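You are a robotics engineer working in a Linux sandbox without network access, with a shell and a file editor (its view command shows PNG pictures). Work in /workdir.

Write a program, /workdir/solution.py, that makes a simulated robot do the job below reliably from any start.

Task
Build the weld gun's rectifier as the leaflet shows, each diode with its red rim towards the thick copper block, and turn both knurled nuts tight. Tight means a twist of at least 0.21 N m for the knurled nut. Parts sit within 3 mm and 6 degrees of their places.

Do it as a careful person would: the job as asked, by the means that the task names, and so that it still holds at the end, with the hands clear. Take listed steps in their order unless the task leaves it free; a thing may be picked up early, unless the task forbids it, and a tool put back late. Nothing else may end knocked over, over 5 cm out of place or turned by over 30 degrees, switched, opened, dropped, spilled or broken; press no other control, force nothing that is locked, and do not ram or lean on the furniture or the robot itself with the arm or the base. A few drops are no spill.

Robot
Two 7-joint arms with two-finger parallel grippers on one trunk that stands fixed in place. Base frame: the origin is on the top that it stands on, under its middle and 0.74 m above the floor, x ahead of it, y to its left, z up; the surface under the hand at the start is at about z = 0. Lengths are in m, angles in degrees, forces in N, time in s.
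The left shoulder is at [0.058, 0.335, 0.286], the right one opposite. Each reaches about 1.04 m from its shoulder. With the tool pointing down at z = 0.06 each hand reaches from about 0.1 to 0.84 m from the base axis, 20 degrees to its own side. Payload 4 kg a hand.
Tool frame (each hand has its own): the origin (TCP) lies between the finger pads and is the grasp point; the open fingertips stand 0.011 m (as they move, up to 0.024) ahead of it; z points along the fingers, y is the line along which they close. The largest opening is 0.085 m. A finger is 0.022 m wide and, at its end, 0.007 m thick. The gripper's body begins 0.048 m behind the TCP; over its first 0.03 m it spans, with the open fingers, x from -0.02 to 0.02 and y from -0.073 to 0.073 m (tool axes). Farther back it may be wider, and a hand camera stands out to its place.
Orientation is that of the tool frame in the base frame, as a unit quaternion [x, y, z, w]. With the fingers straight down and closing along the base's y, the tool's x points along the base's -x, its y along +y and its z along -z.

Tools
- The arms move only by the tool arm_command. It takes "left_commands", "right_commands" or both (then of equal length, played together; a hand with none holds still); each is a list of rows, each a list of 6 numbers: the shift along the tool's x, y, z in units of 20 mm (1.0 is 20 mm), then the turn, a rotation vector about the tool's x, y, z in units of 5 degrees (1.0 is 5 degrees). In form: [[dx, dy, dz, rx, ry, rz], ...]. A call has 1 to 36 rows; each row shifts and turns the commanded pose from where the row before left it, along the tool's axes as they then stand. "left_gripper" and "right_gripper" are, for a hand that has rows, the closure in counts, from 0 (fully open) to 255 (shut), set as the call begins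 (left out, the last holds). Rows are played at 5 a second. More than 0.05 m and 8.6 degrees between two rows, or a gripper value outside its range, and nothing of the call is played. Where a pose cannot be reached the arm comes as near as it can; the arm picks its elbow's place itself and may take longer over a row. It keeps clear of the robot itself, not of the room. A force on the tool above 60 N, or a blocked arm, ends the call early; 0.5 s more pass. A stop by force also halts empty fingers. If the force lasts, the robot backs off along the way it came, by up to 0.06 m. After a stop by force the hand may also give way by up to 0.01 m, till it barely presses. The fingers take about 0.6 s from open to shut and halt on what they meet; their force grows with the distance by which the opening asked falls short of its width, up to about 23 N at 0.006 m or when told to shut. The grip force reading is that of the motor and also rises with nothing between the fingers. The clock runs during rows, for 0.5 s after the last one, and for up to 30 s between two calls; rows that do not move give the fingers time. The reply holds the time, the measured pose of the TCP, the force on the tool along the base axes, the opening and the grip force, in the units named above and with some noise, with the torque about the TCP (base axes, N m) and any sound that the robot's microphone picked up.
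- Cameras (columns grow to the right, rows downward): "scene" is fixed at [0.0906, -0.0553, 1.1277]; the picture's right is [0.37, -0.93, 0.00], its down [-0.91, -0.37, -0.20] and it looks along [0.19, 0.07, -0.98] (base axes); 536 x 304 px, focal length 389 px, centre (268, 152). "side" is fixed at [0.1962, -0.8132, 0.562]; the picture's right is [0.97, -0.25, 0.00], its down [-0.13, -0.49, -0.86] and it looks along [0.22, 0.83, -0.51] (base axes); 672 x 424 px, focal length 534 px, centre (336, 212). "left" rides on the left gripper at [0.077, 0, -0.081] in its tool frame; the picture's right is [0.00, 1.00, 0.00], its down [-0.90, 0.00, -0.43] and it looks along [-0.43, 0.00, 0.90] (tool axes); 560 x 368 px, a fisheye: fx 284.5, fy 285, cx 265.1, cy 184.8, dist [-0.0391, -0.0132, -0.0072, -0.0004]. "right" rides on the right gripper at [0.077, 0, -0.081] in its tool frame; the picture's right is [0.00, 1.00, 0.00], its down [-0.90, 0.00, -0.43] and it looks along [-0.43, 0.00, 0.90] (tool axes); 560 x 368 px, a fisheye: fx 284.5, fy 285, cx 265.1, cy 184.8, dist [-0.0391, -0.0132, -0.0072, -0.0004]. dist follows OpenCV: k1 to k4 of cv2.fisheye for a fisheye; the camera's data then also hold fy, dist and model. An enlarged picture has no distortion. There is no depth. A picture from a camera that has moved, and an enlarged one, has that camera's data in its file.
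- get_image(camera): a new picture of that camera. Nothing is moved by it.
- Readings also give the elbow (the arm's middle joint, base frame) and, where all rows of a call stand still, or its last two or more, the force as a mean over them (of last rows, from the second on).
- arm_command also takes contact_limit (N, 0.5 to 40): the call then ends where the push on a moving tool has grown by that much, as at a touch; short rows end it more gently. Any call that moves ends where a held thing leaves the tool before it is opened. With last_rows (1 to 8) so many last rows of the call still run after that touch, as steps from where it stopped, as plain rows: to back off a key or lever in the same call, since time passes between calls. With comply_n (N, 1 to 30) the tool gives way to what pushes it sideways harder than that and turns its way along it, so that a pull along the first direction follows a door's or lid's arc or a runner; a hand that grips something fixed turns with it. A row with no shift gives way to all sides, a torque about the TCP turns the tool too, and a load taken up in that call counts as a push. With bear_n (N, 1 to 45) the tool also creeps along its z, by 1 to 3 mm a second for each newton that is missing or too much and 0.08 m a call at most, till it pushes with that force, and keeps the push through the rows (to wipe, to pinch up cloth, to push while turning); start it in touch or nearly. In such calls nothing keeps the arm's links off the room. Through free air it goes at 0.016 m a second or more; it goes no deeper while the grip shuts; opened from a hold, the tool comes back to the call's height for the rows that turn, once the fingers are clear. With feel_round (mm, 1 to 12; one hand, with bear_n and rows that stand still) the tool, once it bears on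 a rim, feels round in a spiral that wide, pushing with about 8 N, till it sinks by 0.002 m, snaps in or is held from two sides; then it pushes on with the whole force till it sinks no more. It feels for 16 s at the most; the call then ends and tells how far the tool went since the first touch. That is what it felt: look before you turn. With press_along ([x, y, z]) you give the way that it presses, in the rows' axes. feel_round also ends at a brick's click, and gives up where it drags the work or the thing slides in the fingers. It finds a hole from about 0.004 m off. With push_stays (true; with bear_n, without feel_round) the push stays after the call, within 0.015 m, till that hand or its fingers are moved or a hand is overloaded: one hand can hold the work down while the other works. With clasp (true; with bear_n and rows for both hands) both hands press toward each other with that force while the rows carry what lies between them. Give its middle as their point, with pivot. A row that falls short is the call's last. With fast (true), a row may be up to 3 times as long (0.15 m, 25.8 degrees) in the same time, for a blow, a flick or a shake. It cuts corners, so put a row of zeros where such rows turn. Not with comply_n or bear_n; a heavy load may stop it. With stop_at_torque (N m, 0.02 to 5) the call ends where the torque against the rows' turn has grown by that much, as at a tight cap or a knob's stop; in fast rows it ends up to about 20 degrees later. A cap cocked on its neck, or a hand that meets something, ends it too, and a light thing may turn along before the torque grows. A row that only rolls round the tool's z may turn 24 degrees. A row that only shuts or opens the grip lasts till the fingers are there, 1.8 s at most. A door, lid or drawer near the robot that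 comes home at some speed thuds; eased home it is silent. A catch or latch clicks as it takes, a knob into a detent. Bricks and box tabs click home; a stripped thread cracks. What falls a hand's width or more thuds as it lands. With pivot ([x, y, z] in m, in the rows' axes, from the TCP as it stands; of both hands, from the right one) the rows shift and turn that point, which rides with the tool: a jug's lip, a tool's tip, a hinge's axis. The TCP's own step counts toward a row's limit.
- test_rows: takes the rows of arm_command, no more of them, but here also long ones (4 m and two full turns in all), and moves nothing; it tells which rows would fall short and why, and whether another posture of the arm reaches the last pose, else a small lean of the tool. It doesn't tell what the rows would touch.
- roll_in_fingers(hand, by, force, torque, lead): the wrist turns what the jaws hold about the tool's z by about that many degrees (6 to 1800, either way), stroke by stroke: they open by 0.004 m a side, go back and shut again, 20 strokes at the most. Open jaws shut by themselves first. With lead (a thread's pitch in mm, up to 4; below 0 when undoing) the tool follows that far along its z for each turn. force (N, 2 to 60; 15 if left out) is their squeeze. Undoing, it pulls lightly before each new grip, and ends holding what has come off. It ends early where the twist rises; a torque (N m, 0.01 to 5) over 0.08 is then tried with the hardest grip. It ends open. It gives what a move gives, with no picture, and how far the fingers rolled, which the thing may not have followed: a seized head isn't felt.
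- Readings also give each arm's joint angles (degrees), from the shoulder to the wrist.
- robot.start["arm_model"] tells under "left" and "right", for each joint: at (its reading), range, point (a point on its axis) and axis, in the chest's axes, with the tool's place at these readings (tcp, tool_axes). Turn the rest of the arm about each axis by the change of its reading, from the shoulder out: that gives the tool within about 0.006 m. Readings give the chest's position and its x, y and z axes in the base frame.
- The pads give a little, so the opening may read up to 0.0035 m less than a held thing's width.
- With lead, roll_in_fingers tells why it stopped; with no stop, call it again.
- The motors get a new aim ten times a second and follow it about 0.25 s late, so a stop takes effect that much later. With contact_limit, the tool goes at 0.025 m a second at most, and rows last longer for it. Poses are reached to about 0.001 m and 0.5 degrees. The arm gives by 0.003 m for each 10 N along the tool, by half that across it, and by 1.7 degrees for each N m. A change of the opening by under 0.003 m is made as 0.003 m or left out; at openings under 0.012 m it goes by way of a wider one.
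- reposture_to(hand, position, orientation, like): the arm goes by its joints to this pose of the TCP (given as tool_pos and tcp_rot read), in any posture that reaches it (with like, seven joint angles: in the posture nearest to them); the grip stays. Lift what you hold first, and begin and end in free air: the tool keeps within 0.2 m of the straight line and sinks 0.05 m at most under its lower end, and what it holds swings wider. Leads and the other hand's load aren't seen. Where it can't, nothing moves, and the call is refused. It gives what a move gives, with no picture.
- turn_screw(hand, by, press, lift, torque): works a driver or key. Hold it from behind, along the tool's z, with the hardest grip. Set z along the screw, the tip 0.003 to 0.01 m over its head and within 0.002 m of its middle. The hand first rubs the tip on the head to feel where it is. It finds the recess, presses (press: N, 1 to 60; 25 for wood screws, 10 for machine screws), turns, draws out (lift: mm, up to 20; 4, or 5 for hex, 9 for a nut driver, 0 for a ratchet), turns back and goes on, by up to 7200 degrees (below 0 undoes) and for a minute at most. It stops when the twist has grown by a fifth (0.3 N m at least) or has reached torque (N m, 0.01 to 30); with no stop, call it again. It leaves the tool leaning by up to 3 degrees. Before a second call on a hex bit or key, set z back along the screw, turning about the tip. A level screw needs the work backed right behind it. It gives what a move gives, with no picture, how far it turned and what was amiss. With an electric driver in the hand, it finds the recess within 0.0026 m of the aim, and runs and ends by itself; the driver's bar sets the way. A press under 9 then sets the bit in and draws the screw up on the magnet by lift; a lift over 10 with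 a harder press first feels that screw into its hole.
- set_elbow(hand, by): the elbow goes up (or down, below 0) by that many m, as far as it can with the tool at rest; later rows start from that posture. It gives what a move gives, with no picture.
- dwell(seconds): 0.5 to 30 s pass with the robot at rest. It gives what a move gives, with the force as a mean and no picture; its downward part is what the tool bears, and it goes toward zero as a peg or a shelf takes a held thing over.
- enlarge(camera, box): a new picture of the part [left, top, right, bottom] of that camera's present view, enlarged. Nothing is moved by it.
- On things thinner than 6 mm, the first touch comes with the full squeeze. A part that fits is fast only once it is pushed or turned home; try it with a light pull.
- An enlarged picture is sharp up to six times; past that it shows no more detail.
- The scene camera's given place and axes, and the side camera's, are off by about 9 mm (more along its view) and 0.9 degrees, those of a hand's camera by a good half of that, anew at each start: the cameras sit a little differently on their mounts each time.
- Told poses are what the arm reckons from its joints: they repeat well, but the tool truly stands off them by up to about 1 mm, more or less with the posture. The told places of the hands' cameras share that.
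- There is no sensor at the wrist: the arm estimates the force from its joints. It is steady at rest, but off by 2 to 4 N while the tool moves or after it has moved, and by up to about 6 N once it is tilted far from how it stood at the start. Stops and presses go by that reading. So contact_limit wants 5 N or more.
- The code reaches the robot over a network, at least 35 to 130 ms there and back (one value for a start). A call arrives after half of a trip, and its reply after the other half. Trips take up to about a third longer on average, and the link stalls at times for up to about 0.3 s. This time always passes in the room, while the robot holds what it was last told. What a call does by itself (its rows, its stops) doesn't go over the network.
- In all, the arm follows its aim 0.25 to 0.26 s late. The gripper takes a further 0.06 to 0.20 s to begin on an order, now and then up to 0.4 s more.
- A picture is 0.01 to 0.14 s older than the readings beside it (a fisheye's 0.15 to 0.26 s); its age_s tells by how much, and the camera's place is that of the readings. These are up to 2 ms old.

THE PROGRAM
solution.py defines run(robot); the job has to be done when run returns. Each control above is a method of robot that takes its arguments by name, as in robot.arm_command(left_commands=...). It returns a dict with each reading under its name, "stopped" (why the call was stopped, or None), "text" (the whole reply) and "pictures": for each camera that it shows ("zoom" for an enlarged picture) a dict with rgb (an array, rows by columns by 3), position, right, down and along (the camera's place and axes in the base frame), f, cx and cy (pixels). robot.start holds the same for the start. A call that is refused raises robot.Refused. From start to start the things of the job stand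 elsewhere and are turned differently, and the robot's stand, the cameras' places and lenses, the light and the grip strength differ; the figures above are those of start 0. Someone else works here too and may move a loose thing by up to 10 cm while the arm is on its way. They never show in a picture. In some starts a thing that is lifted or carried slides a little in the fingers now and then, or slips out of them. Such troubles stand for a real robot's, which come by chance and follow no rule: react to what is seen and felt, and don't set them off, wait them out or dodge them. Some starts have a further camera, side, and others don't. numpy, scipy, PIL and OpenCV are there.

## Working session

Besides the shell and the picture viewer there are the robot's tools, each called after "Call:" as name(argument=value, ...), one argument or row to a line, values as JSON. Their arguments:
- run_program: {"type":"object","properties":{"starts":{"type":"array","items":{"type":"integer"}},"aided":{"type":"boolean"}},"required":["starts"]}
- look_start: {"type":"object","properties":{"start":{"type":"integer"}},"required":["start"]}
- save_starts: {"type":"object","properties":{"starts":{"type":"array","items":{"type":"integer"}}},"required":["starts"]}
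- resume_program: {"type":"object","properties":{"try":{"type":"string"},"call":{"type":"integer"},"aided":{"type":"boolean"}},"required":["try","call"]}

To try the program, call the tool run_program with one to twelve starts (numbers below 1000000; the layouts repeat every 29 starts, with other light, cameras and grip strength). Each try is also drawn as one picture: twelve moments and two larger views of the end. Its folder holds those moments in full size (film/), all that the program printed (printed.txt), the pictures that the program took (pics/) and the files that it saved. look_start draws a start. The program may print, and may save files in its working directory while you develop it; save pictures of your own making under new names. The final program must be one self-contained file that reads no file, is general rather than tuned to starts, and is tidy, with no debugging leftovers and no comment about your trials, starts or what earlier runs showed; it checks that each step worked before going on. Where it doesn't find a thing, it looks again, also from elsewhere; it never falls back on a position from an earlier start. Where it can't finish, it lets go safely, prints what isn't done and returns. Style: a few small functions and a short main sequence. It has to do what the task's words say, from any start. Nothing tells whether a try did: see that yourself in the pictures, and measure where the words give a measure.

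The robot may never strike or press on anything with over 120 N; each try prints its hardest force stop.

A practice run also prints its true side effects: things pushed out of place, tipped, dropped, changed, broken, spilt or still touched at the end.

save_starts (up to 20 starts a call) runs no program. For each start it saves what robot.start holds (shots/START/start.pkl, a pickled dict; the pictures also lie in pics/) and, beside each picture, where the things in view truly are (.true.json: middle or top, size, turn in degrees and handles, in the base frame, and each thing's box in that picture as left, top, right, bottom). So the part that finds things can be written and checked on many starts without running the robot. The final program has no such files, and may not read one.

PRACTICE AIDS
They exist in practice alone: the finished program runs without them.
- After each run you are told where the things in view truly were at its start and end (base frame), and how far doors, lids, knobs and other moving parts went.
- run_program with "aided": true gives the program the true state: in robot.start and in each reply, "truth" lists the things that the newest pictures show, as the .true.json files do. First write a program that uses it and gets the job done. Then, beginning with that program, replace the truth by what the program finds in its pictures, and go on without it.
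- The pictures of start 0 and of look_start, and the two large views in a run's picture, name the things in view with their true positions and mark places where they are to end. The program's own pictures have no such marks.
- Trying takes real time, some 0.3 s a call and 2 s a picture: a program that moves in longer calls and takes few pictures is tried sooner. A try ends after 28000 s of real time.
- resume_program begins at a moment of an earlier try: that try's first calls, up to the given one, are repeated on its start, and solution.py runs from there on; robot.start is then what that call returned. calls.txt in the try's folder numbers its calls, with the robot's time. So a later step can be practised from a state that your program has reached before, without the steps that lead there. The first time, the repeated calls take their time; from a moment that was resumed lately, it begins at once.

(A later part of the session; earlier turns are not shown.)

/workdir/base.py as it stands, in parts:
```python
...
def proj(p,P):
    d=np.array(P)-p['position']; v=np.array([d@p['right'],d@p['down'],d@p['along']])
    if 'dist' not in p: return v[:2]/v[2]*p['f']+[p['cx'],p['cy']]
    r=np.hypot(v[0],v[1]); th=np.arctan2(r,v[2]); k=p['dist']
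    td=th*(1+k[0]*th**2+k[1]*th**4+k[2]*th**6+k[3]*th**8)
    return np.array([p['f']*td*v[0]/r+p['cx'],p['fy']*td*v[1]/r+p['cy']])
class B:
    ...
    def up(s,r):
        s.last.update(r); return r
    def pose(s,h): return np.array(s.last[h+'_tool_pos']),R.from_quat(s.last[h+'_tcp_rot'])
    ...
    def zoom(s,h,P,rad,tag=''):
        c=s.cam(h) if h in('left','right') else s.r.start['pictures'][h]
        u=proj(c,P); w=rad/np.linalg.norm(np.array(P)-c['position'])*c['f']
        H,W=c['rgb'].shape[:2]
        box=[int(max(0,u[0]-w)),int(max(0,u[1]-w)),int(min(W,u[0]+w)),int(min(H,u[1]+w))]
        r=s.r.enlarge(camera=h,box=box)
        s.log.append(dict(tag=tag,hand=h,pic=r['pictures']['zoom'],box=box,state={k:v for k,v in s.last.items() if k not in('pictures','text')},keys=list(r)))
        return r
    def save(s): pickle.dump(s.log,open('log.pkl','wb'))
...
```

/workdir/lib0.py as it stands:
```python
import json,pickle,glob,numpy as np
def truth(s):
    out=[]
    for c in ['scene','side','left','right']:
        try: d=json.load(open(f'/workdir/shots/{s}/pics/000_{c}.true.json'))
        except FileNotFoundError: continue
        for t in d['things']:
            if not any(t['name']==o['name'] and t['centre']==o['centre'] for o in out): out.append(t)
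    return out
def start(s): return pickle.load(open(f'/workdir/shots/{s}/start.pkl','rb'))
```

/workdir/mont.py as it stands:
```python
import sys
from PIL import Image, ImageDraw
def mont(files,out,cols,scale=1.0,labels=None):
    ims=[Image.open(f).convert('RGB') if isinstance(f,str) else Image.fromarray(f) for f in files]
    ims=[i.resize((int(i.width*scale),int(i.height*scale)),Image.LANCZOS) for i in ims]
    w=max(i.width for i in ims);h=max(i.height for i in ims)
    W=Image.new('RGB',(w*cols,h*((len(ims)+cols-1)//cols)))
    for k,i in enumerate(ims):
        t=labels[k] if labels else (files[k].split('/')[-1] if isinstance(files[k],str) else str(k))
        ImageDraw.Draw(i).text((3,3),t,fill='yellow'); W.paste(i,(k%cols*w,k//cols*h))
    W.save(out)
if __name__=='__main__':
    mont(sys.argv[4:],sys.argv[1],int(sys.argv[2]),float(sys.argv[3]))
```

View /workdir/tmp/m.png

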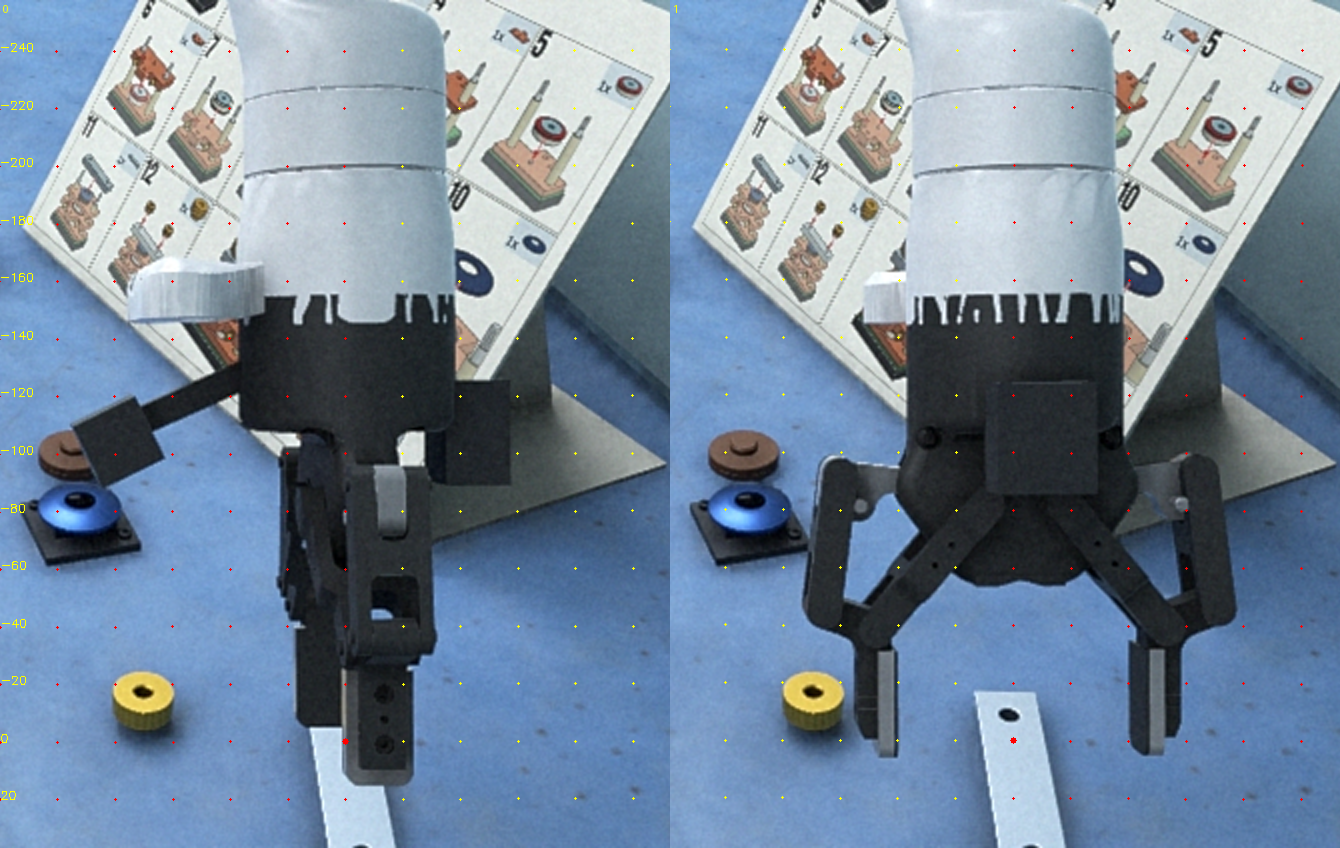

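```bash
cd /workdir; python3 - <<'E'
from base import *
from lib0 import *
from mont import mont
ims=[]
for s in range(29):
    p=start(s)['pictures']['side']; u=proj(p,[0,0,0.1]); 
    if 40<u[0]<630 and abs(p['along'][1])>0.7: print(s,p['position'],p['along'],u.round())
for s,c,plane in((9,'side','xz'),(3,'side','xz'),(1,'scene','xy')):
    p=start(s)['pictures'][c]; k=4
    im=cv2.resize(p['rgb'],None,fx=k,fy=k,interpolation=cv2.INTER_CUBIC)
    for a in np.arange(-0.2,0.11,0.02):
        for z in np.arange(0,0.62,0.02):
            q=[a,0,z] if plane=='xz' else [a,z-0.1,0.1]
            if plane=='xy' and z>0.2: continue
            u=proj(p,q)*k+1.5; cv2.circle(im,tuple(int(v) for v in u),3 if abs(a)<1e-6 and round(z*50)%5==0 else 1,(255,0,0) if round(a*50)%5==0 else (255,255,0),-1)
    u=(proj(p,[0,0,0.0])*k).astype(int)
    im=np.pad(im,((900,900),(900,900),(0,0))); ims.append(im[u[1]+900-750:u[1]+900+150,u[0]+900-300:u[0]+900+200])
mont(ims,'tmp/m.png',3)
E
```

```text
0 [ 0.1962 -0.8132  0.562 ] [ 0.2158  0.8324 -0.5105] [ 94. 225.]
2 [0.4914 0.7795 0.5312] [-0.2546 -0.8306 -0.4953] [458. 179.]
3 [-0.3984 -1.4875  0.569 ] [ 0.391   0.879  -0.2729] [248. 225.]
4 [-0.2514  1.582   0.6979] [ 0.3209 -0.8834 -0.3414] [441. 221.]
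5 [ 0.0591 -0.801   0.36  ] [ 0.3744  0.8704 -0.3197] [ 89. 224.]
6 [0.2178 0.873  0.4272] [ 0.0509 -0.9216 -0.3848] [480. 196.]
9 [-0.3439 -1.2891  0.4243] [ 0.4335  0.8743 -0.2186] [222. 225.]
11 [0.4009 0.8032 0.4661] [-0.1076 -0.9043 -0.413 ] [527. 202.]
12 [ 0.0613 -0.789   0.4123] [ 0.3557  0.8568 -0.3733] [101. 229.]
13 [0.261  0.8859 0.4243] [ 7.000e-04 -9.262e-01 -3.770e-01] [491. 192.]
15 [0.2602 0.8722 0.4871] [-0.0292 -0.8909 -0.4533] [454. 185.]
16 [ 0.1227 -0.8466  0.3904] [ 0.1248  0.9413 -0.3136] [188. 223.]
17 [0.3617 0.6468 0.4949] [-0.0758 -0.8727 -0.4823] [535. 225.]
18 [-0.326   1.1492  0.5894] [ 0.4091 -0.8225 -0.3952] [437. 205.]
19 [0.6571 1.224  0.395 ] [-0.2716 -0.9364 -0.2223] [458. 206.]
20 [0.0136 0.8414 0.5099] [ 0.3277 -0.8061 -0.4928] [524. 198.]
21 [ 0.2068 -0.7858  0.5147] [ 0.0207  0.8747 -0.4841] [201. 203.]
23 [ 0.2769 -1.1182  0.6932] [-0.0743  0.8767 -0.4752] [254. 204.]
24 [ 0.3207 -0.7786  0.3426] [-0.0551  0.9569 -0.285 ] [161. 216.]
25 [0.5096 0.8537 0.4589] [-0.2998 -0.8797 -0.369 ] [449. 198.]
26 [ 0.1694 -0.7125  0.4122] [ 0.23    0.8997 -0.371 ] [ 93. 247.]
```

View /workdir/tmp/m.png

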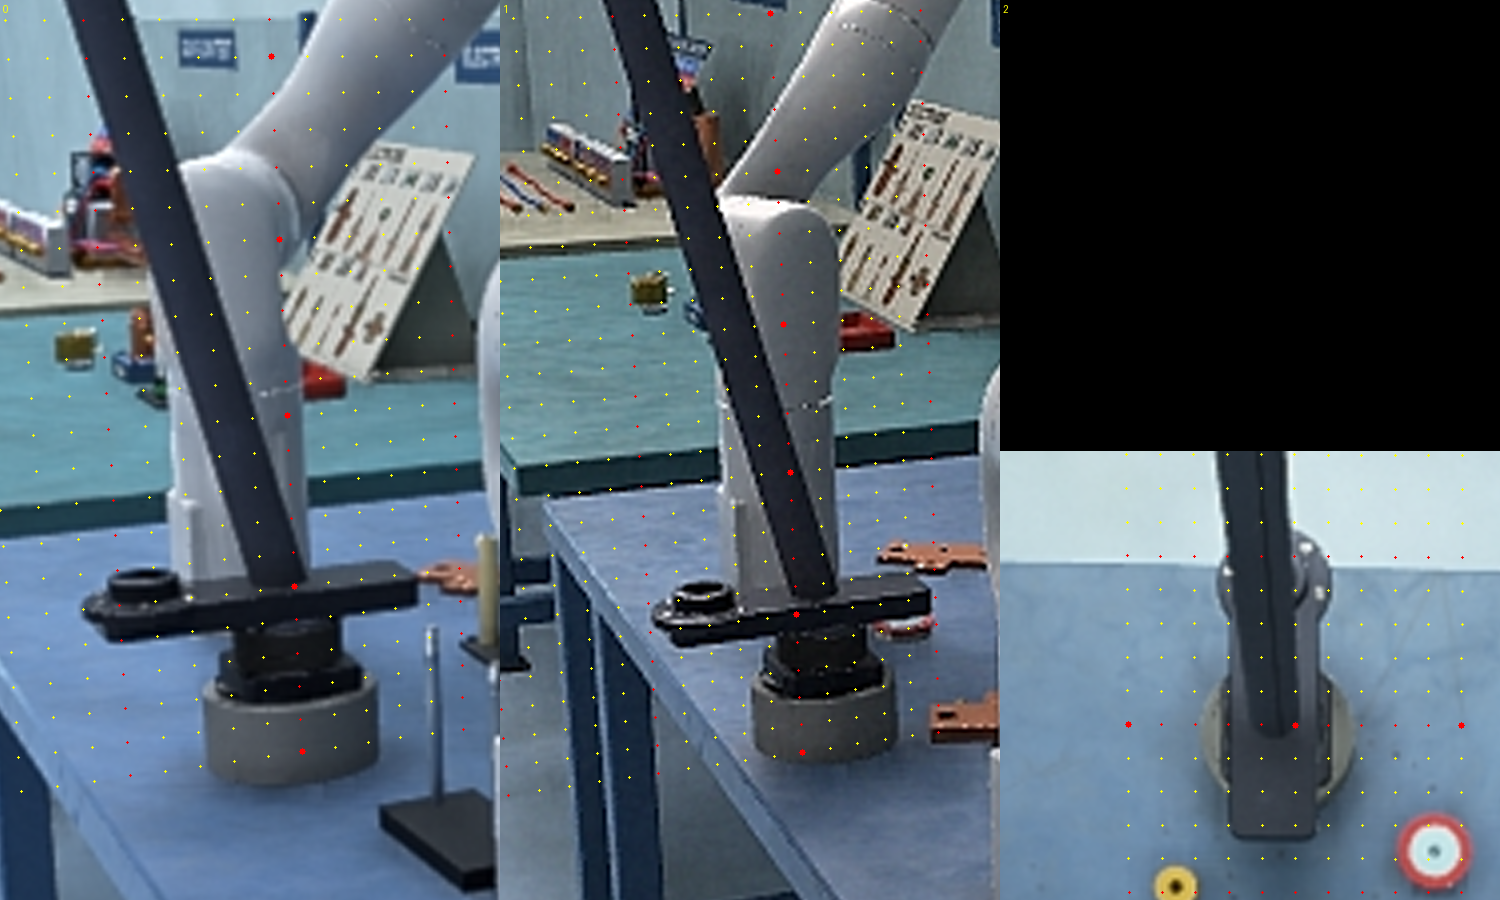

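```bash
cd /workdir; python3 - <<'E'
from lib0 import *
from scipy.spatial.transform import Rotation as R
np.set_printoptions(precision=4,suppress=True,linewidth=150)
for s in (0,7):
  d=start(s)
  for h in('left','right'):
    m=d['arm_model'][h]; T=np.eye(4); out=[]
    for i in range(7):
        a=np.array(m['axis'][i]);p=np.array(m['point'][i])
        out.append(np.r_[T[:3,:3]@p+T[:3,3],T[:3,:3]@a])
        Ri=R.from_rotvec(a/np.linalg.norm(a)*np.radians(-m['at'][i])).as_matrix(); Ti=np.eye(4);Ti[:3,:3]=Ri;Ti[:3,3]=p-Ri@p; T=T@Ti
    if s==0: print(np.array(out))
    print(h,T[:3,:3]@m['tcp']+T[:3,3], (T[:3,:3]@np.array(m['tool_axes']).T).ravel())
for s in range(0,29):
    d=start(s)
    if s in (1,2,7,10,14,22,26,27,28): print(s,d['left_joint angles'],d['right_joint angles'],d['left_tcp_rot'],d['right_tcp_rot'])
for s in range(29):
    T=truth(s); L=[t for t in T if t['name']=='leaflet'][0]; B=[t for t in T if t['name']=='insulating board'][0]
    print(s,L['centre'][:2],L['yaw'],B['centre'][:2],B['yaw'],end=' | ')
E
```

```text
[[ 0.06    0.33   -0.1283  0.      0.     -1.    ]
 [ 0.06    0.3353  0.     -0.      1.      0.    ]
 [ 0.06    0.3418  0.2105  0.      0.      1.    ]
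 [ 0.06    0.3354  0.4209  0.      1.     -0.    ]
 [ 0.06    0.329   0.6293  0.      0.      1.    ]
 [ 0.0601  0.3288  0.7352  0.      1.     -0.    ]
 [ 0.06    0.3287  0.9027  0.     -0.      1.    ]]
left [0.06   0.3287 1.0447] [-1.     -0.0001  0.      0.0001 -1.     -0.      0.     -0.      1.    ]
[[ 0.06   -0.33   -0.1283  0.      0.      1.    ]
 [ 0.06   -0.3354 -0.      0.0001  1.      0.    ]
 [ 0.06   -0.3418  0.2104 -0.0001 -0.     -1.    ]
 [ 0.06   -0.3353  0.4208  0.0001  1.      0.    ]
 [ 0.06   -0.329   0.6293 -0.0001 -0.0001 -1.    ]
 [ 0.06   -0.3288  0.7352  0.0002  1.     -0.    ]
 [ 0.0601 -0.3286  0.9027 -0.0002 -0.     -1.    ]]
right [ 0.0601 -0.3287  1.0447] [-1.     -0.0002  0.0002  0.0002 -1.      0.      0.0002  0.      1.    ]
left [0.0598 0.3286 1.0447] [-1.     -0.0001 -0.0001  0.0001 -1.      0.     -0.0001  0.      1.    ]
right [ 0.06   -0.3286  1.0446] [-1.     -0.      0.0001  0.     -1.      0.      0.0001  0.      1.    ]
1 [-14.7, 16.3, -43.8, 100.1, 12.1, 68.4, 147.6] [1.5, 22.2, -38.0, 87.0, 13.9, 75.6, 139.1] [0.0, 1.0, 0.0, 0.0] [0.0, 1.0, 0.0, 0.0]
2 [26.7, 29.3, -16.1, 79.2, 8.2, 72.7, 136.6] [47.5, 18.8, 74.4, 93.8, -18.3, 81.3, -151.1] [-0.001, 1.0, 0.001, 0.0] [-0.001, 1.0, 0.0, 0.001]
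7 [18.1, 36.2, -24.4, 54.9, 14.1, 91.3, 142.1] [-33.8, 34.6, -76.1, 84.5, 33.5, 86.7, 138.3] [0.0, 1.0, 0.0, 0.0] [0.001, 1.0, 0.0, 0.001]
10 [11.1, 35.7, -28.3, 71.4, 16.5, 76.8, 141.5] [-49.5, 38.2, -90.7, 93.0, 38.2, 88.1, 137.2] [0.001, 1.0, 0.0, 0.0] [-0.001, 1.0, 0.0, 0.0]
14 [-33.8, 25.6, -63.0, 86.0, 22.8, 82.3, 150.0] [-0.5, 20.5, -40.5, 80.6, 13.2, 83.8, 140.4] [-0.001, 1.0, 0.0, 0.0] [0.0, 1.0, 0.0, -0.001]
22 [18.3, 22.8, -21.0, 77.9, 8.1, 80.7, 140.9] [-39.9, 36.3, -82.2, 88.4, 36.1, 86.5, 137.1] [0.0, 1.0, -0.001, 0.0] [0.001, 1.0, 0.001, 0.001]
26 [21.4, 31.4, 56.7, 89.2, -26.9, 74.1, -141.0] [46.4, 21.9, -0.1, 83.7, 0.0, 74.3, 133.6] [0.0, 1.0, 0.0, 0.0] [-0.001, 1.0, 0.001, 0.0]
27 [-2.0, 19.1, -36.6, 91.6, 11.7, 73.2, 143.5] [-28.3, 30.4, -59.1, 92.8, 27.0, 72.4, 144.3] [0.0, 1.0, 0.0, 0.0] [0.0, 1.0, 0.001, 0.0]
28 [11.2, 24.8, -27.5, 89.9, 11.8, 68.2, 139.0] [-32.5, 36.2, -71.2, 91.9, 35.0, 77.4, 136.5] [0.0, 1.0, -0.002, 0.0] [0.002, 1.0, 0.0, 0.001]
0 [0.63, 0.074] -79.0 [0.43, 0.25] -90.0 | 1 [0.591, 0.059] -96.0 [0.38, 0.3] -90.0 | 2 [0.569, 0.11] -85.0 [0.38, 0.2] -90.0 | 3 [0.582, -0.035] -87.0 [0.43, 0.25] -90.0 | 4 [0.587, 0.08] -103.0 [0.38, 0.25] -90.0 | 5 [0.635, 0.1] -79.0 [0.43, 0.25] -90.0 | 6 [0.577, 0.103] -100.0 [0.38, 0.3] -90.0 | 7 [0.564, 0.254] 6.0 [0.4, 0.08] 0.0 | 8 [0.596, 0.157] -97.0 [0.38, 0.35] -90.0 | 9 [0.554, -0.041] -94.0 [0.38, 0.2] -90.0 | 10 [0.507, 0.261] 5.0 [0.4, 0.08] 0.0 | 11 [0.599, 0.09] -90.0 [0.43, 0.2] -90.0 | 12 [0.626, -0.069] -93.0 [0.43, 0.25] -90.0 | 13 [0.64, -0.018] -98.0 [0.43, 0.15] -90.0 | 14 [0.628, -0.282] -167.0 [0.797, -0.078] -180.0 | 15 [0.631, 0.037] -95.0 [0.43, 0.2] -90.0 | 16 [0.629, -0.053] -81.0 [0.43, 0.25] -90.0 | 17 [0.625, -0.006] -86.0 [0.429, 0.149] -90.0 | 18 [0.615, 0.073] -86.0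 [0.43, 0.25] -90.0 | 19 [0.607, 0.056] -86.0 [0.43, 0.2] -90.0 | 20 [0.579, 0.195] -89.0 [0.43, 0.35] -90.0 | 21 [0.62, 0.075] -79.0 [0.43, 0.25] -90.0 | 22 [0.543, 0.25] 8.0 [0.4, 0.08] 0.0 | 23 [0.587, 0.095] -89.0 [0.43, 0.25] -90.0 | 24 [0.592, 0.116] -84.0 [0.43, 0.25] -90.0 | 25 [0.591, 0.158] -90.0 [0.43, 0.25] -90.0 | 26 [0.608, 0.002] -89.0 [0.43, 0.3] -90.0 | 27 [0.563, 0.286] -13.0 [0.4, 0.08] 0.0 | 28 [0.693, 0.282] 2.0 [0.4, 0.08] 0.0 | 
```

```bash
cd /workdir; cat >> base.py <<'E'
def Rz(a): return R.from_euler('z',a,degrees=True)
def tool(yaw,lean=0): return Rz(yaw)*R.from_euler('y',-lean,degrees=True)*R.from_quat([1,0,0,0])
SH={'left':np.array([.06,.33,.286]),'right':np.array([.06,-.33,.286])}
SG={'left':np.array([-1,1,1,1,1,1,1]),'right':np.array([1,1,-1,1,-1,1,-1])}
def ik(h,p,Rm,sw=0):
    M=Rm.as_matrix(); S=SH[h]; W=np.array(p)-.3095*M[:,2]; d=np.linalg.norm(W-S); n=(W-S)/d; u,f=.4209,.3143
    a=(u*u-f*f+d*d)/2/d; r=np.sqrt(max(u*u-a*a,1e-8)); side=np.cross([0,0,1],n); side/=np.linalg.norm(side); up=np.cross(n,side)
    s=np.radians(sw); E=S+a*n+r*(np.cos(s)*up+np.sin(s)*side)
    zu=(E-S)/np.linalg.norm(E-S); zf=(W-E)/np.linalg.norm(W-E); y=np.cross(zu,zf); y/=np.linalg.norm(y)
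    U=np.c_[np.cross(y,zu),y,zu]; F=np.c_[np.cross(y,zf),y,zf]
    q1=R.from_matrix(U).as_euler('ZYZ',degrees=True); q5=R.from_matrix(F.T@M@np.diag([-1,-1,1])).as_euler('ZYZ',degrees=True)
    if abs(q1[2])>90: q1=np.array([(q1[0]+360)%360-180,-q1[1],(q1[2]+360)%360-180])
    return np.r_[q1,np.degrees(np.arccos(zu@zf)),q5]*SG[h]
def swivel(h,l):
    M=R.from_quat(l[h+'_tcp_rot']).as_matrix(); S=SH[h]; W=np.array(l[h+'_tool_pos'])-.3095*M[:,2]; n=(W-S)/np.linalg.norm(W-S)
    side=np.cross([0,0,1],n); side/=np.linalg.norm(side); up=np.cross(n,side); e=np.array(l[h+'_elbow'])-S
    return np.degrees(np.arctan2(e@side,e@up))
def mv(b,h,p,yaw,lean=0,grip=None,rest=1,**k):
    p0,R0=b.pose(h); Rm=tool(yaw,lean)
    M=R0.as_matrix(); y0=np.degrees(np.arctan2(M[0,1],-M[1,1])); l0=np.degrees(np.arctan2(M[2,0],-M[2,2]))
    rel=lambda y,P:(y-np.degrees(np.arctan2(P[1]-SH[h][1],P[0]-.06))+180)%360-180
    az=lambda P:np.degrees(np.arctan2(P[1]-SH[h][1],P[0]-.06))
    a7=b.last[h+'_joint angles'][6]*SG[h][6]
    r0=rel(y0,p0); r0+=360*round((-a7-r0)/360)
    dy=rel(yaw,p)-r0+az(p)-az(p0)
    d=np.array(p)-p0; n=max(1,int(np.ceil(max(np.linalg.norm(d)/.045,np.hypot(dy,lean-l0)/8))))
    rows=[];Rp=R0
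    for i in range(1,n+1):
        Ri=tool(y0+dy*i/n,l0+(lean-l0)*i/n)
        rows.append([float(x) for x in np.r_[Rp.inv().apply(d/n)/.02,np.degrees((Rp.inv()*Ri).as_rotvec())/5]]); Rp=Ri
    rows+=[[0]*6]*rest
    for i in range(0,len(rows),36):
        a={h+'_commands':rows[i:i+36]}
        if grip is not None: a[h+'_gripper']=int(grip)
        r=b.up(b.r.arm_command(**a,**k))
        if r['stopped']: break
    l=b.last; P,Q=b.pose(h)
    print(h[0],np.round(p,3),round(yaw),lean,'n',n,'t',l['t'],'err %.1f %.2f'%(1000*np.linalg.norm(P-p),np.degrees((Q*Rm.inv()).magnitude())),'sw %.0f'%swivel(h,l),np.round(l[h+'_joint angles']).astype(int),l['stopped'] or '')
    return r
def view(b,h,P,yaw,dist,rad,tag,lean=0,off=25):
    Rm=tool(yaw,lean); o=np.radians(off)
    p=np.array(P)-Rm.apply(np.array([.077,0,-.081])+dist*np.array([-np.sin(o),0,np.cos(o)]))
    mv(b,h,p,yaw,lean); b.zoom(h,P,rad,tag)
E
cat > e2.py <<'E'
def run(robot):
    b=B(robot); t0=time.time()
    park=lambda h:mv(b,h,[.35,.45*(1 if h=='left' else -1),.45],0)
    mv(b,'left',[.45,.3,.4],180); park('left')
    T={'tie':[0.232,0.073,0.05],'plate':[0.352,0.054,0.006],'block':[0.299,-0.142,0.008],'diode':[0.197,-0.096,0.007],'puck':[0.446,-0.021,0.007],'spring':[0.43,-0.085,0.017],'yoke':[0.484,-0.306,0.006],'nut':[0.414,-0.233,0.009],'sleeve':[0.235,0.195,0.04],'board':[0.43,0.25,0.016],'plate2':[.31,.467,.006]}
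    for yaw,d,lean,off in((180,.24,0,25),(120,.24,0,25),(60,.24,0,25),(0,.24,0,25),(0,.24,0,0),(0,.34,0,25),(-60,.24,0,25),(-60,.3,-20,20),(-60,.3,25,25)):
        view(b,'right',T['block'],yaw,d,.07,'block',lean,off)
    for n,rad in(('yoke',.07),('nut',.03),('diode',.035)):
        view(b,'right',T[n],0,.2,rad,n,0,15)
    for n,rad in(('spring',.04),('puck',.03)):
        view(b,'right',T[n],90,.2,rad,n,0,15)
    view(b,'right',T['tie'],62,.28,.09,'tie',0,15)
    view(b,'right',T['tie'],152,.28,.09,'tie',0,25)
    view(b,'right',T['plate'],99,.26,.07,'plate',0,25)
    view(b,'right',T['plate'],9,.26,.07,'plate',0,25)
    # low side views
    mv(b,'right',[.3,-.3,.25],60)
    mv(b,'right',[.33,-.30,.10],60,0)
    Rm=tool(60+180,-0)
    mv(b,'right',[.36,-.36,.2],-100,0)
    mv(b,'right',[.36,-.34,.06],-100,-40)
    for n,rad in(('nut',.02),('block',.07),('spring',.035),('puck',.03),('tie',.08),('diode',.035)):
        try: b.zoom('right',T[n],rad,'side_'+n)
        except robot.Refused as e: print(n,e)
    mv(b,'right',[.35,-.4,.3],0); park('right')
    mv(b,'left',[.3,.2,.3],0)
    for yaw,d,lean,off in((-150,.28,0,25),(-90,.28,0,25),(-30,.28,0,25),(30,.28,0,25),(90,.28,0,25),(90,.36,0,5)):
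        view(b,'left',T['plate'],yaw,d,.07,'plate',lean,off)
    view(b,'left',T['tie'],62,.28,.09,'tie',0,15)
    view(b,'left',T['tie'],-28,.28,.09,'tie',0,25)
    view(b,'left',T['sleeve'],-28,.22,.06,'sleeve',0,25)
    view(b,'left',T['board'],-90,.22,.07,'board',0,25)
    view(b,'left',T['plate2'],20,.22,.07,'plate2',0,25)
    mv(b,'left',[.36,.46,.2],90); mv(b,'left',[.36,.46,.07],90,-40)
    for n,rad in(('board',.07),('sleeve',.06)):
        try: b.zoom('left',T[n],rad,'side_'+n)
        except robot.Refused as e: print(n,e)
    for e in b.log: e['state'].pop('truth',None)
    b.save(); print('real',time.time()-t0)
E
cat base.py e2.py > solution.py
```

```text
(no output)
```

Call:
run_program(
  starts=[0],
)

```text
start 0: the program ran to its end; ended at 100 s after 77 calls; force stops 0; side effects: none; picture: runs/006_start0/film.png
truly, at the start (base frame, m): tie plate middle [0.232, 0.073, 0.056], turned 62.0 degrees; insulating sleeve middle [0.235, 0.219, 0.043], turned -90.0 degrees; insulating sleeve middle [0.235, 0.171, 0.043], turned -90.0 degrees; insulating board middle [0.43, 0.25, 0.016], turned -90.0 degrees; thin copper plate middle [0.352, 0.054, 0.006], turned 99.0 degrees; welding diode middle [0.182, 0.232, 0.007], turned 1.0 degrees; thick copper block middle [0.299, -0.142, 0.008], turned 103.0 degrees; welding diode middle [0.197, -0.096, 0.007], turned 123.0 degrees; thin copper plate middle [0.31, 0.467, 0.006], turned 20.0 degrees; thrust puck middle [0.446, -0.021, 0.007], turned 75.0 degrees; disc spring middle [0.43, -0.085, 0.017], turned -90.0 degrees; steel yoke middle [0.484, -0.306, 0.006], turned -108.0 degrees; knurled nut middle [0.414, -0.233, 0.009], turned -71.0 degrees; knurled nut middle [0.214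, -0.302, 0.009], turned -146.0 degrees; leaflet middle [0.63, 0.074, 0.133], turned -79.0 degrees
truly, at the end (base frame, m): tie plate middle [0.232, 0.073, 0.056], turned 62.0 degrees; insulating sleeve middle [0.235, 0.219, 0.043], turned -90.0 degrees; insulating sleeve middle [0.235, 0.171, 0.043], turned -90.0 degrees; insulating board middle [0.43, 0.25, 0.016], turned -90.0 degrees; thin copper plate middle [0.352, 0.054, 0.006], turned 99.0 degrees; welding diode middle [0.182, 0.232, 0.007], turned 1.0 degrees; thick copper block middle [0.299, -0.142, 0.008], turned 103.0 degrees; welding diode middle [0.197, -0.096, 0.007], turned 123.0 degrees; thin copper plate middle [0.31, 0.467, 0.006], turned 20.0 degrees; thrust puck middle [0.446, -0.021, 0.007], turned 75.0 degrees; disc spring middle [0.43, -0.085, 0.017], turned -90.0 degrees; steel yoke middle [0.484, -0.306, 0.006], turned -108.0 degrees; knurled nut middle [0.414, -0.233, 0.009], turned -71.0 degrees; knurled nut middle [0.214, -0.302, 0.009], turned -146.0 degrees
 3 t 29.8 err 0.6 0.63 sw -13 [ -5  24 -28 120  18  40 -35] 
r [ 0.172 -0.096  0.119] 0 0 n 6 t 32.0 err 0.7 0.50 sw -11 [ 36  16 -34 135  16  33 -82] 
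r [ 0.43  -0.11   0.129] 90 0 n 12 t 35.2 err 1.3 0.16 sw -34 [ -3  40 -53 103  38  56  24] 
r [ 0.446 -0.046  0.119] 90 0 n 2 t 36.4 err 0.6 0.23 sw -36 [  7  46 -50  94  40  60  20] 
r [0.23  0.069 0.239] 62 0 n 7 t 38.6 err 0.7 0.30 sw -26 [ 34  29 -50  93  23  70 -27] 
r [0.196 0.092 0.223] 152 0 n 12 t 41.9 err 0.8 0.43 sw -46 [ 31  41 -72  93  40  75  43] 
r [0.347 0.086 0.161] 99 0 n 7 t 44.1 err 0.5 0.44 sw -38 [ 26  46 -53  86  38  68  13] 
r [0.384 0.059 0.161] 9 0 n 12 t 47.3 err 0.8 0.42 sw -21 [ 31  38 -32  86  22  61 -59] 
r [ 0.3  -0.3   0.25] 60 0 n 9 t 50.5 err 1.6 0.20 sw 4 [-32  -5 -36 122  -3  63  59] 
r [ 0.33 -0.3   0.1 ] 60 0 n 4 t 52.1 err 1.2 0.28 sw -12 [-19  20 -31 134  21  30  31] 
r [ 0.36 -0.36  0.2 ] -100 0 n 20 t 56.9 err 1.3 0.48 sw -1 [ -5   8   1 120   0  52 -94] 
r [ 0.36 -0.34  0.06] -100 -40 n 6 t 58.9 err 0.8 0.40 sw -19 [-56  44 -25 127 -34  35 -33] 
r [ 0.35 -0.4   0.3 ] 0 0 n 14 t 62.8 err 1.1 0.34 sw -1 [-41   1 -28 108   0  72  13] 
r [ 0.35 -0.45  0.45] 0 0 n 4 t 64.4 err 0.7 0.34 sw -2 [-44   1 -21  79   1 100  22] 
l [0.3 0.2 0.3] 0 0 n 7 t 66.5 err 1.3 0.47 sw -3 [-21  -3 -46 110  -2  72 -25] 
l [0.316 0.033 0.179] -150 0 n 19 t 71.1 err 1.3 0.26 sw 39 [  5  37 -68 107  39  64  62] 
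l [0.352 0.013 0.179] -90 0 n 8 t 73.5 err 0.3 0.30 sw 29 [ 14  34 -50  99  29  61  16] 
l [0.388 0.033 0.179] -30 0 n 8 t 76.0 err 0.6 0.49 sw 19 [ 19  30 -34  98  20  58 -30] 
l [0.388 0.075 0.179] 30 0 n 8 t 78.4 err 0.3 0.12 sw 9 [ 24  24 -18 103   9  54 -76] 
l [0.352 0.095 0.179] 90 0 n 8 t 80.8 err 0.6 0.20 sw 3 [  36   18   -4  111    2   51 -130] 
l [0.352 0.008 0.284] 90 0 n 4 t 82.6 err 0.7 0.14 sw 4 [  42   19   -8   88    3   73 -140] 
l [0.23  0.069 0.239] 62 0 n 4 t 84.2 err 0.6 0.48 sw 3 [  43    6  -15  114    2   60 -120] 
l [0.268 0.054 0.223] -28 0 n 12 t 87.4 err 0.7 0.26 sw 8 [ 32  13 -24 110   6  59 -32] 
l [0.249 0.187 0.158] -28 0 n 4 t 89.1 err 1.6 0.56 sw 3 [ 18   5 -19 135   2  41 -11] 
l [0.43  0.234 0.134] -90 0 n 8 t 91.5 err 0.9 0.30 sw 12 [ -3  26 -24 113  15  44  61] 
l [0.325 0.472 0.124] 20 0 n 14 t 95.2 err 1.2 0.04 sw -1 [-22  16   7 128  -3  36  12] 
l [0.36 0.46 0.2 ] 90 0 n 9 t 97.8 err 0.2 0.18 sw -3 [ -6  10  21 117  -4  53 -61] 
l [0.36 0.46 0.07] 90 -40 n 6 t 99.8 err 0.8 0.13 sw -4 [-42  45   8 107 -34  66 -16] 
real 122.68542551994324
```

```bash
cd /workdir; d=$(ls -d runs/* | tail -1); echo $d; cat $d/printed.txt | cut -c1-220
```

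```text
runs/006_start0
l [0.45 0.3  0.4 ] 180 0 n 4 t 1.6 err 0.4 0.11 sw 16 [-28  15 -44  76  10  93 166] 
l [0.35 0.45 0.45] 0 0 n 23 t 6.9 err 1.1 0.43 sw 2 [-37   1 -14  79   0 100  23] 
r [ 0.275 -0.142  0.145] 180 0 n 5 t 8.7 err 0.6 0.11 sw -13 [  7  16 -41 128  17  41 121] 
r [ 0.287 -0.121  0.145] 120 0 n 8 t 11.1 err 0.5 0.36 sw -9 [ 21  17 -26 124  11  41  65] 
r [ 0.311 -0.121  0.145] 60 0 n 8 t 13.5 err 0.4 0.27 sw -5 [ 30  17 -12 122   5  42  15] 
r [ 0.323 -0.142  0.145] 0 0 n 8 t 16.0 err 0.4 0.28 sw -0 [ 37  16   2 123  -1  41 -34] 
r [ 0.222 -0.142  0.167] 0 0 n 3 t 17.4 err 0.7 0.16 sw -1 [ 46   4  -2 132   0  43 -49] 
r [ 0.366 -0.142  0.235] 0 0 n 4 t 19.0 err 1.1 0.34 sw -0 [ 35  12   4 108  -1  61 -30] 
r [ 0.311 -0.163  0.145] -60 0 n 8 t 21.4 err 0.2 0.30 sw 3 [ 46  14  15 127  -5  40 -87] 
r [ 0.345 -0.222  0.188] -60 -20 n 3 t 23.0 err 0.5 0.27 sw -0 [  5  15   3 118 -22  59 -49] 
r [ 0.281 -0.111  0.202] -60 25 n 6 t 25.4 err 0.8 0.24 sw 3 [  74   18   12  113   19   65 -133] 
r [ 0.459 -0.306  0.118] 0 0 n 9 t 28.4 err 1.3 0.23 sw -15 [-17  30 -28 110  19  44 -22] 
r [ 0.389 -0.233  0.121] 0 0 n 3 t 29.8 err 0.6 0.63 sw -13 [ -5  24 -28 120  18  40 -35] 
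r [ 0.172 -0.096  0.119] 0 0 n 6 t 32.0 err 0.7 0.50 sw -11 [ 36  16 -34 135  16  33 -82] 
r [ 0.43  -0.11   0.129] 90 0 n 12 t 35.2 err 1.3 0.16 sw -34 [ -3  40 -53 103  38  56  24] 
r [ 0.446 -0.046  0.119] 90 0 n 2 t 36.4 err 0.6 0.23 sw -36 [  7  46 -50  94  40  60  20] 
r [0.23  0.069 0.239] 62 0 n 7 t 38.6 err 0.7 0.30 sw -26 [ 34  29 -50  93  23  70 -27] 
r [0.196 0.092 0.223] 152 0 n 12 t 41.9 err 0.8 0.43 sw -46 [ 31  41 -72  93  40  75  43] 
r [0.347 0.086 0.161] 99 0 n 7 t 44.1 err 0.5 0.44 sw -38 [ 26  46 -53  86  38  68  13] 
r [0.384 0.059 0.161] 9 0 n 12 t 47.3 err 0.8 0.42 sw -21 [ 31  38 -32  86  22  61 -59] 
r [ 0.3  -0.3   0.25] 60 0 n 9 t 50.5 err 1.6 0.20 sw 4 [-32  -5 -36 122  -3  63  59] 
r [ 0.33 -0.3   0.1 ] 60 0 n 4 t 52.1 err 1.2 0.28 sw -12 [-19  20 -31 134  21  30  31] 
r [ 0.36 -0.36  0.2 ] -100 0 n 20 t 56.9 err 1.3 0.48 sw -1 [ -5   8   1 120   0  52 -94] 
r [ 0.36 -0.34  0.06] -100 -40 n 6 t 58.9 err 0.8 0.40 sw -19 [-56  44 -25 127 -34  35 -33] 
r [ 0.35 -0.4   0.3 ] 0 0 n 14 t 62.8 err 1.1 0.34 sw -1 [-41   1 -28 108   0  72  13] 
r [ 0.35 -0.45  0.45] 0 0 n 4 t 64.4 err 0.7 0.34 sw -2 [-44   1 -21  79   1 100  22] 
l [0.3 0.2 0.3] 0 0 n 7 t 66.5 err 1.3 0.47 sw -3 [-21  -3 -46 110  -2  72 -25] 
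l [0.316 0.033 0.179] -150 0 n 19 t 71.1 err 1.3 0.26 sw 39 [  5  37 -68 107  39  64  62] 
l [0.352 0.013 0.179] -90 0 n 8 t 73.5 err 0.3 0.30 sw 29 [ 14  34 -50  99  29  61  16] 
l [0.388 0.033 0.179] -30 0 n 8 t 76.0 err 0.6 0.49 sw 19 [ 19  30 -34  98  20  58 -30] 
l [0.388 0.075 0.179] 30 0 n 8 t 78.4 err 0.3 0.12 sw 9 [ 24  24 -18 103   9  54 -76] 
l [0.352 0.095 0.179] 90 0 n 8 t 80.8 err 0.6 0.20 sw 3 [  36   18   -4  111    2   51 -130] 
l [0.352 0.008 0.284] 90 0 n 4 t 82.6 err 0.7 0.14 sw 4 [  42   19   -8   88    3   73 -140] 
l [0.23  0.069 0.239] 62 0 n 4 t 84.2 err 0.6 0.48 sw 3 [  43    6  -15  114    2   60 -120] 
l [0.268 0.054 0.223] -28 0 n 12 t 87.4 err 0.7 0.26 sw 8 [ 32  13 -24 110   6  59 -32] 
l [0.249 0.187 0.158] -28 0 n 4 t 89.1 err 1.6 0.56 sw 3 [ 18   5 -19 135   2  41 -11] 
l [0.43  0.234 0.134] -90 0 n 8 t 91.5 err 0.9 0.30 sw 12 [ -3  26 -24 113  15  44  61] 
l [0.325 0.472 0.124] 20 0 n 14 t 95.2 err 1.2 0.04 sw -1 [-22  16   7 128  -3  36  12] 
l [0.36 0.46 0.2 ] 90 0 n 9 t 97.8 err 0.2 0.18 sw -3 [ -6  10  21 117  -4  53 -61] 
l [0.36 0.46 0.07] 90 -40 n 6 t 99.8 err 0.8 0.13 sw -4 [-42  45   8 107 -34  66 -16] 
real 122.68542551994324
```

```bash
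cd /workdir; python3 - <<'E'
from base import *
from mont import mont
L=pickle.load(open('runs/006_start0/log.pkl','rb'))
S=[e for e in L if e['tag'].startswith('side')]
mont([e['pic']['rgb'] for e in S],'tmp/m.png',4,0.8,labels=[e['tag'] for e in S])
S=[(i,e) for i,e in enumerate(L) if not e['tag'].startswith('side')]
mont([e['pic']['rgb'] for i,e in S],'tmp/m2.png',8,0.36,labels=[str(i)+e['tag'] for i,e in S])
E
```

```text
(no output)
```

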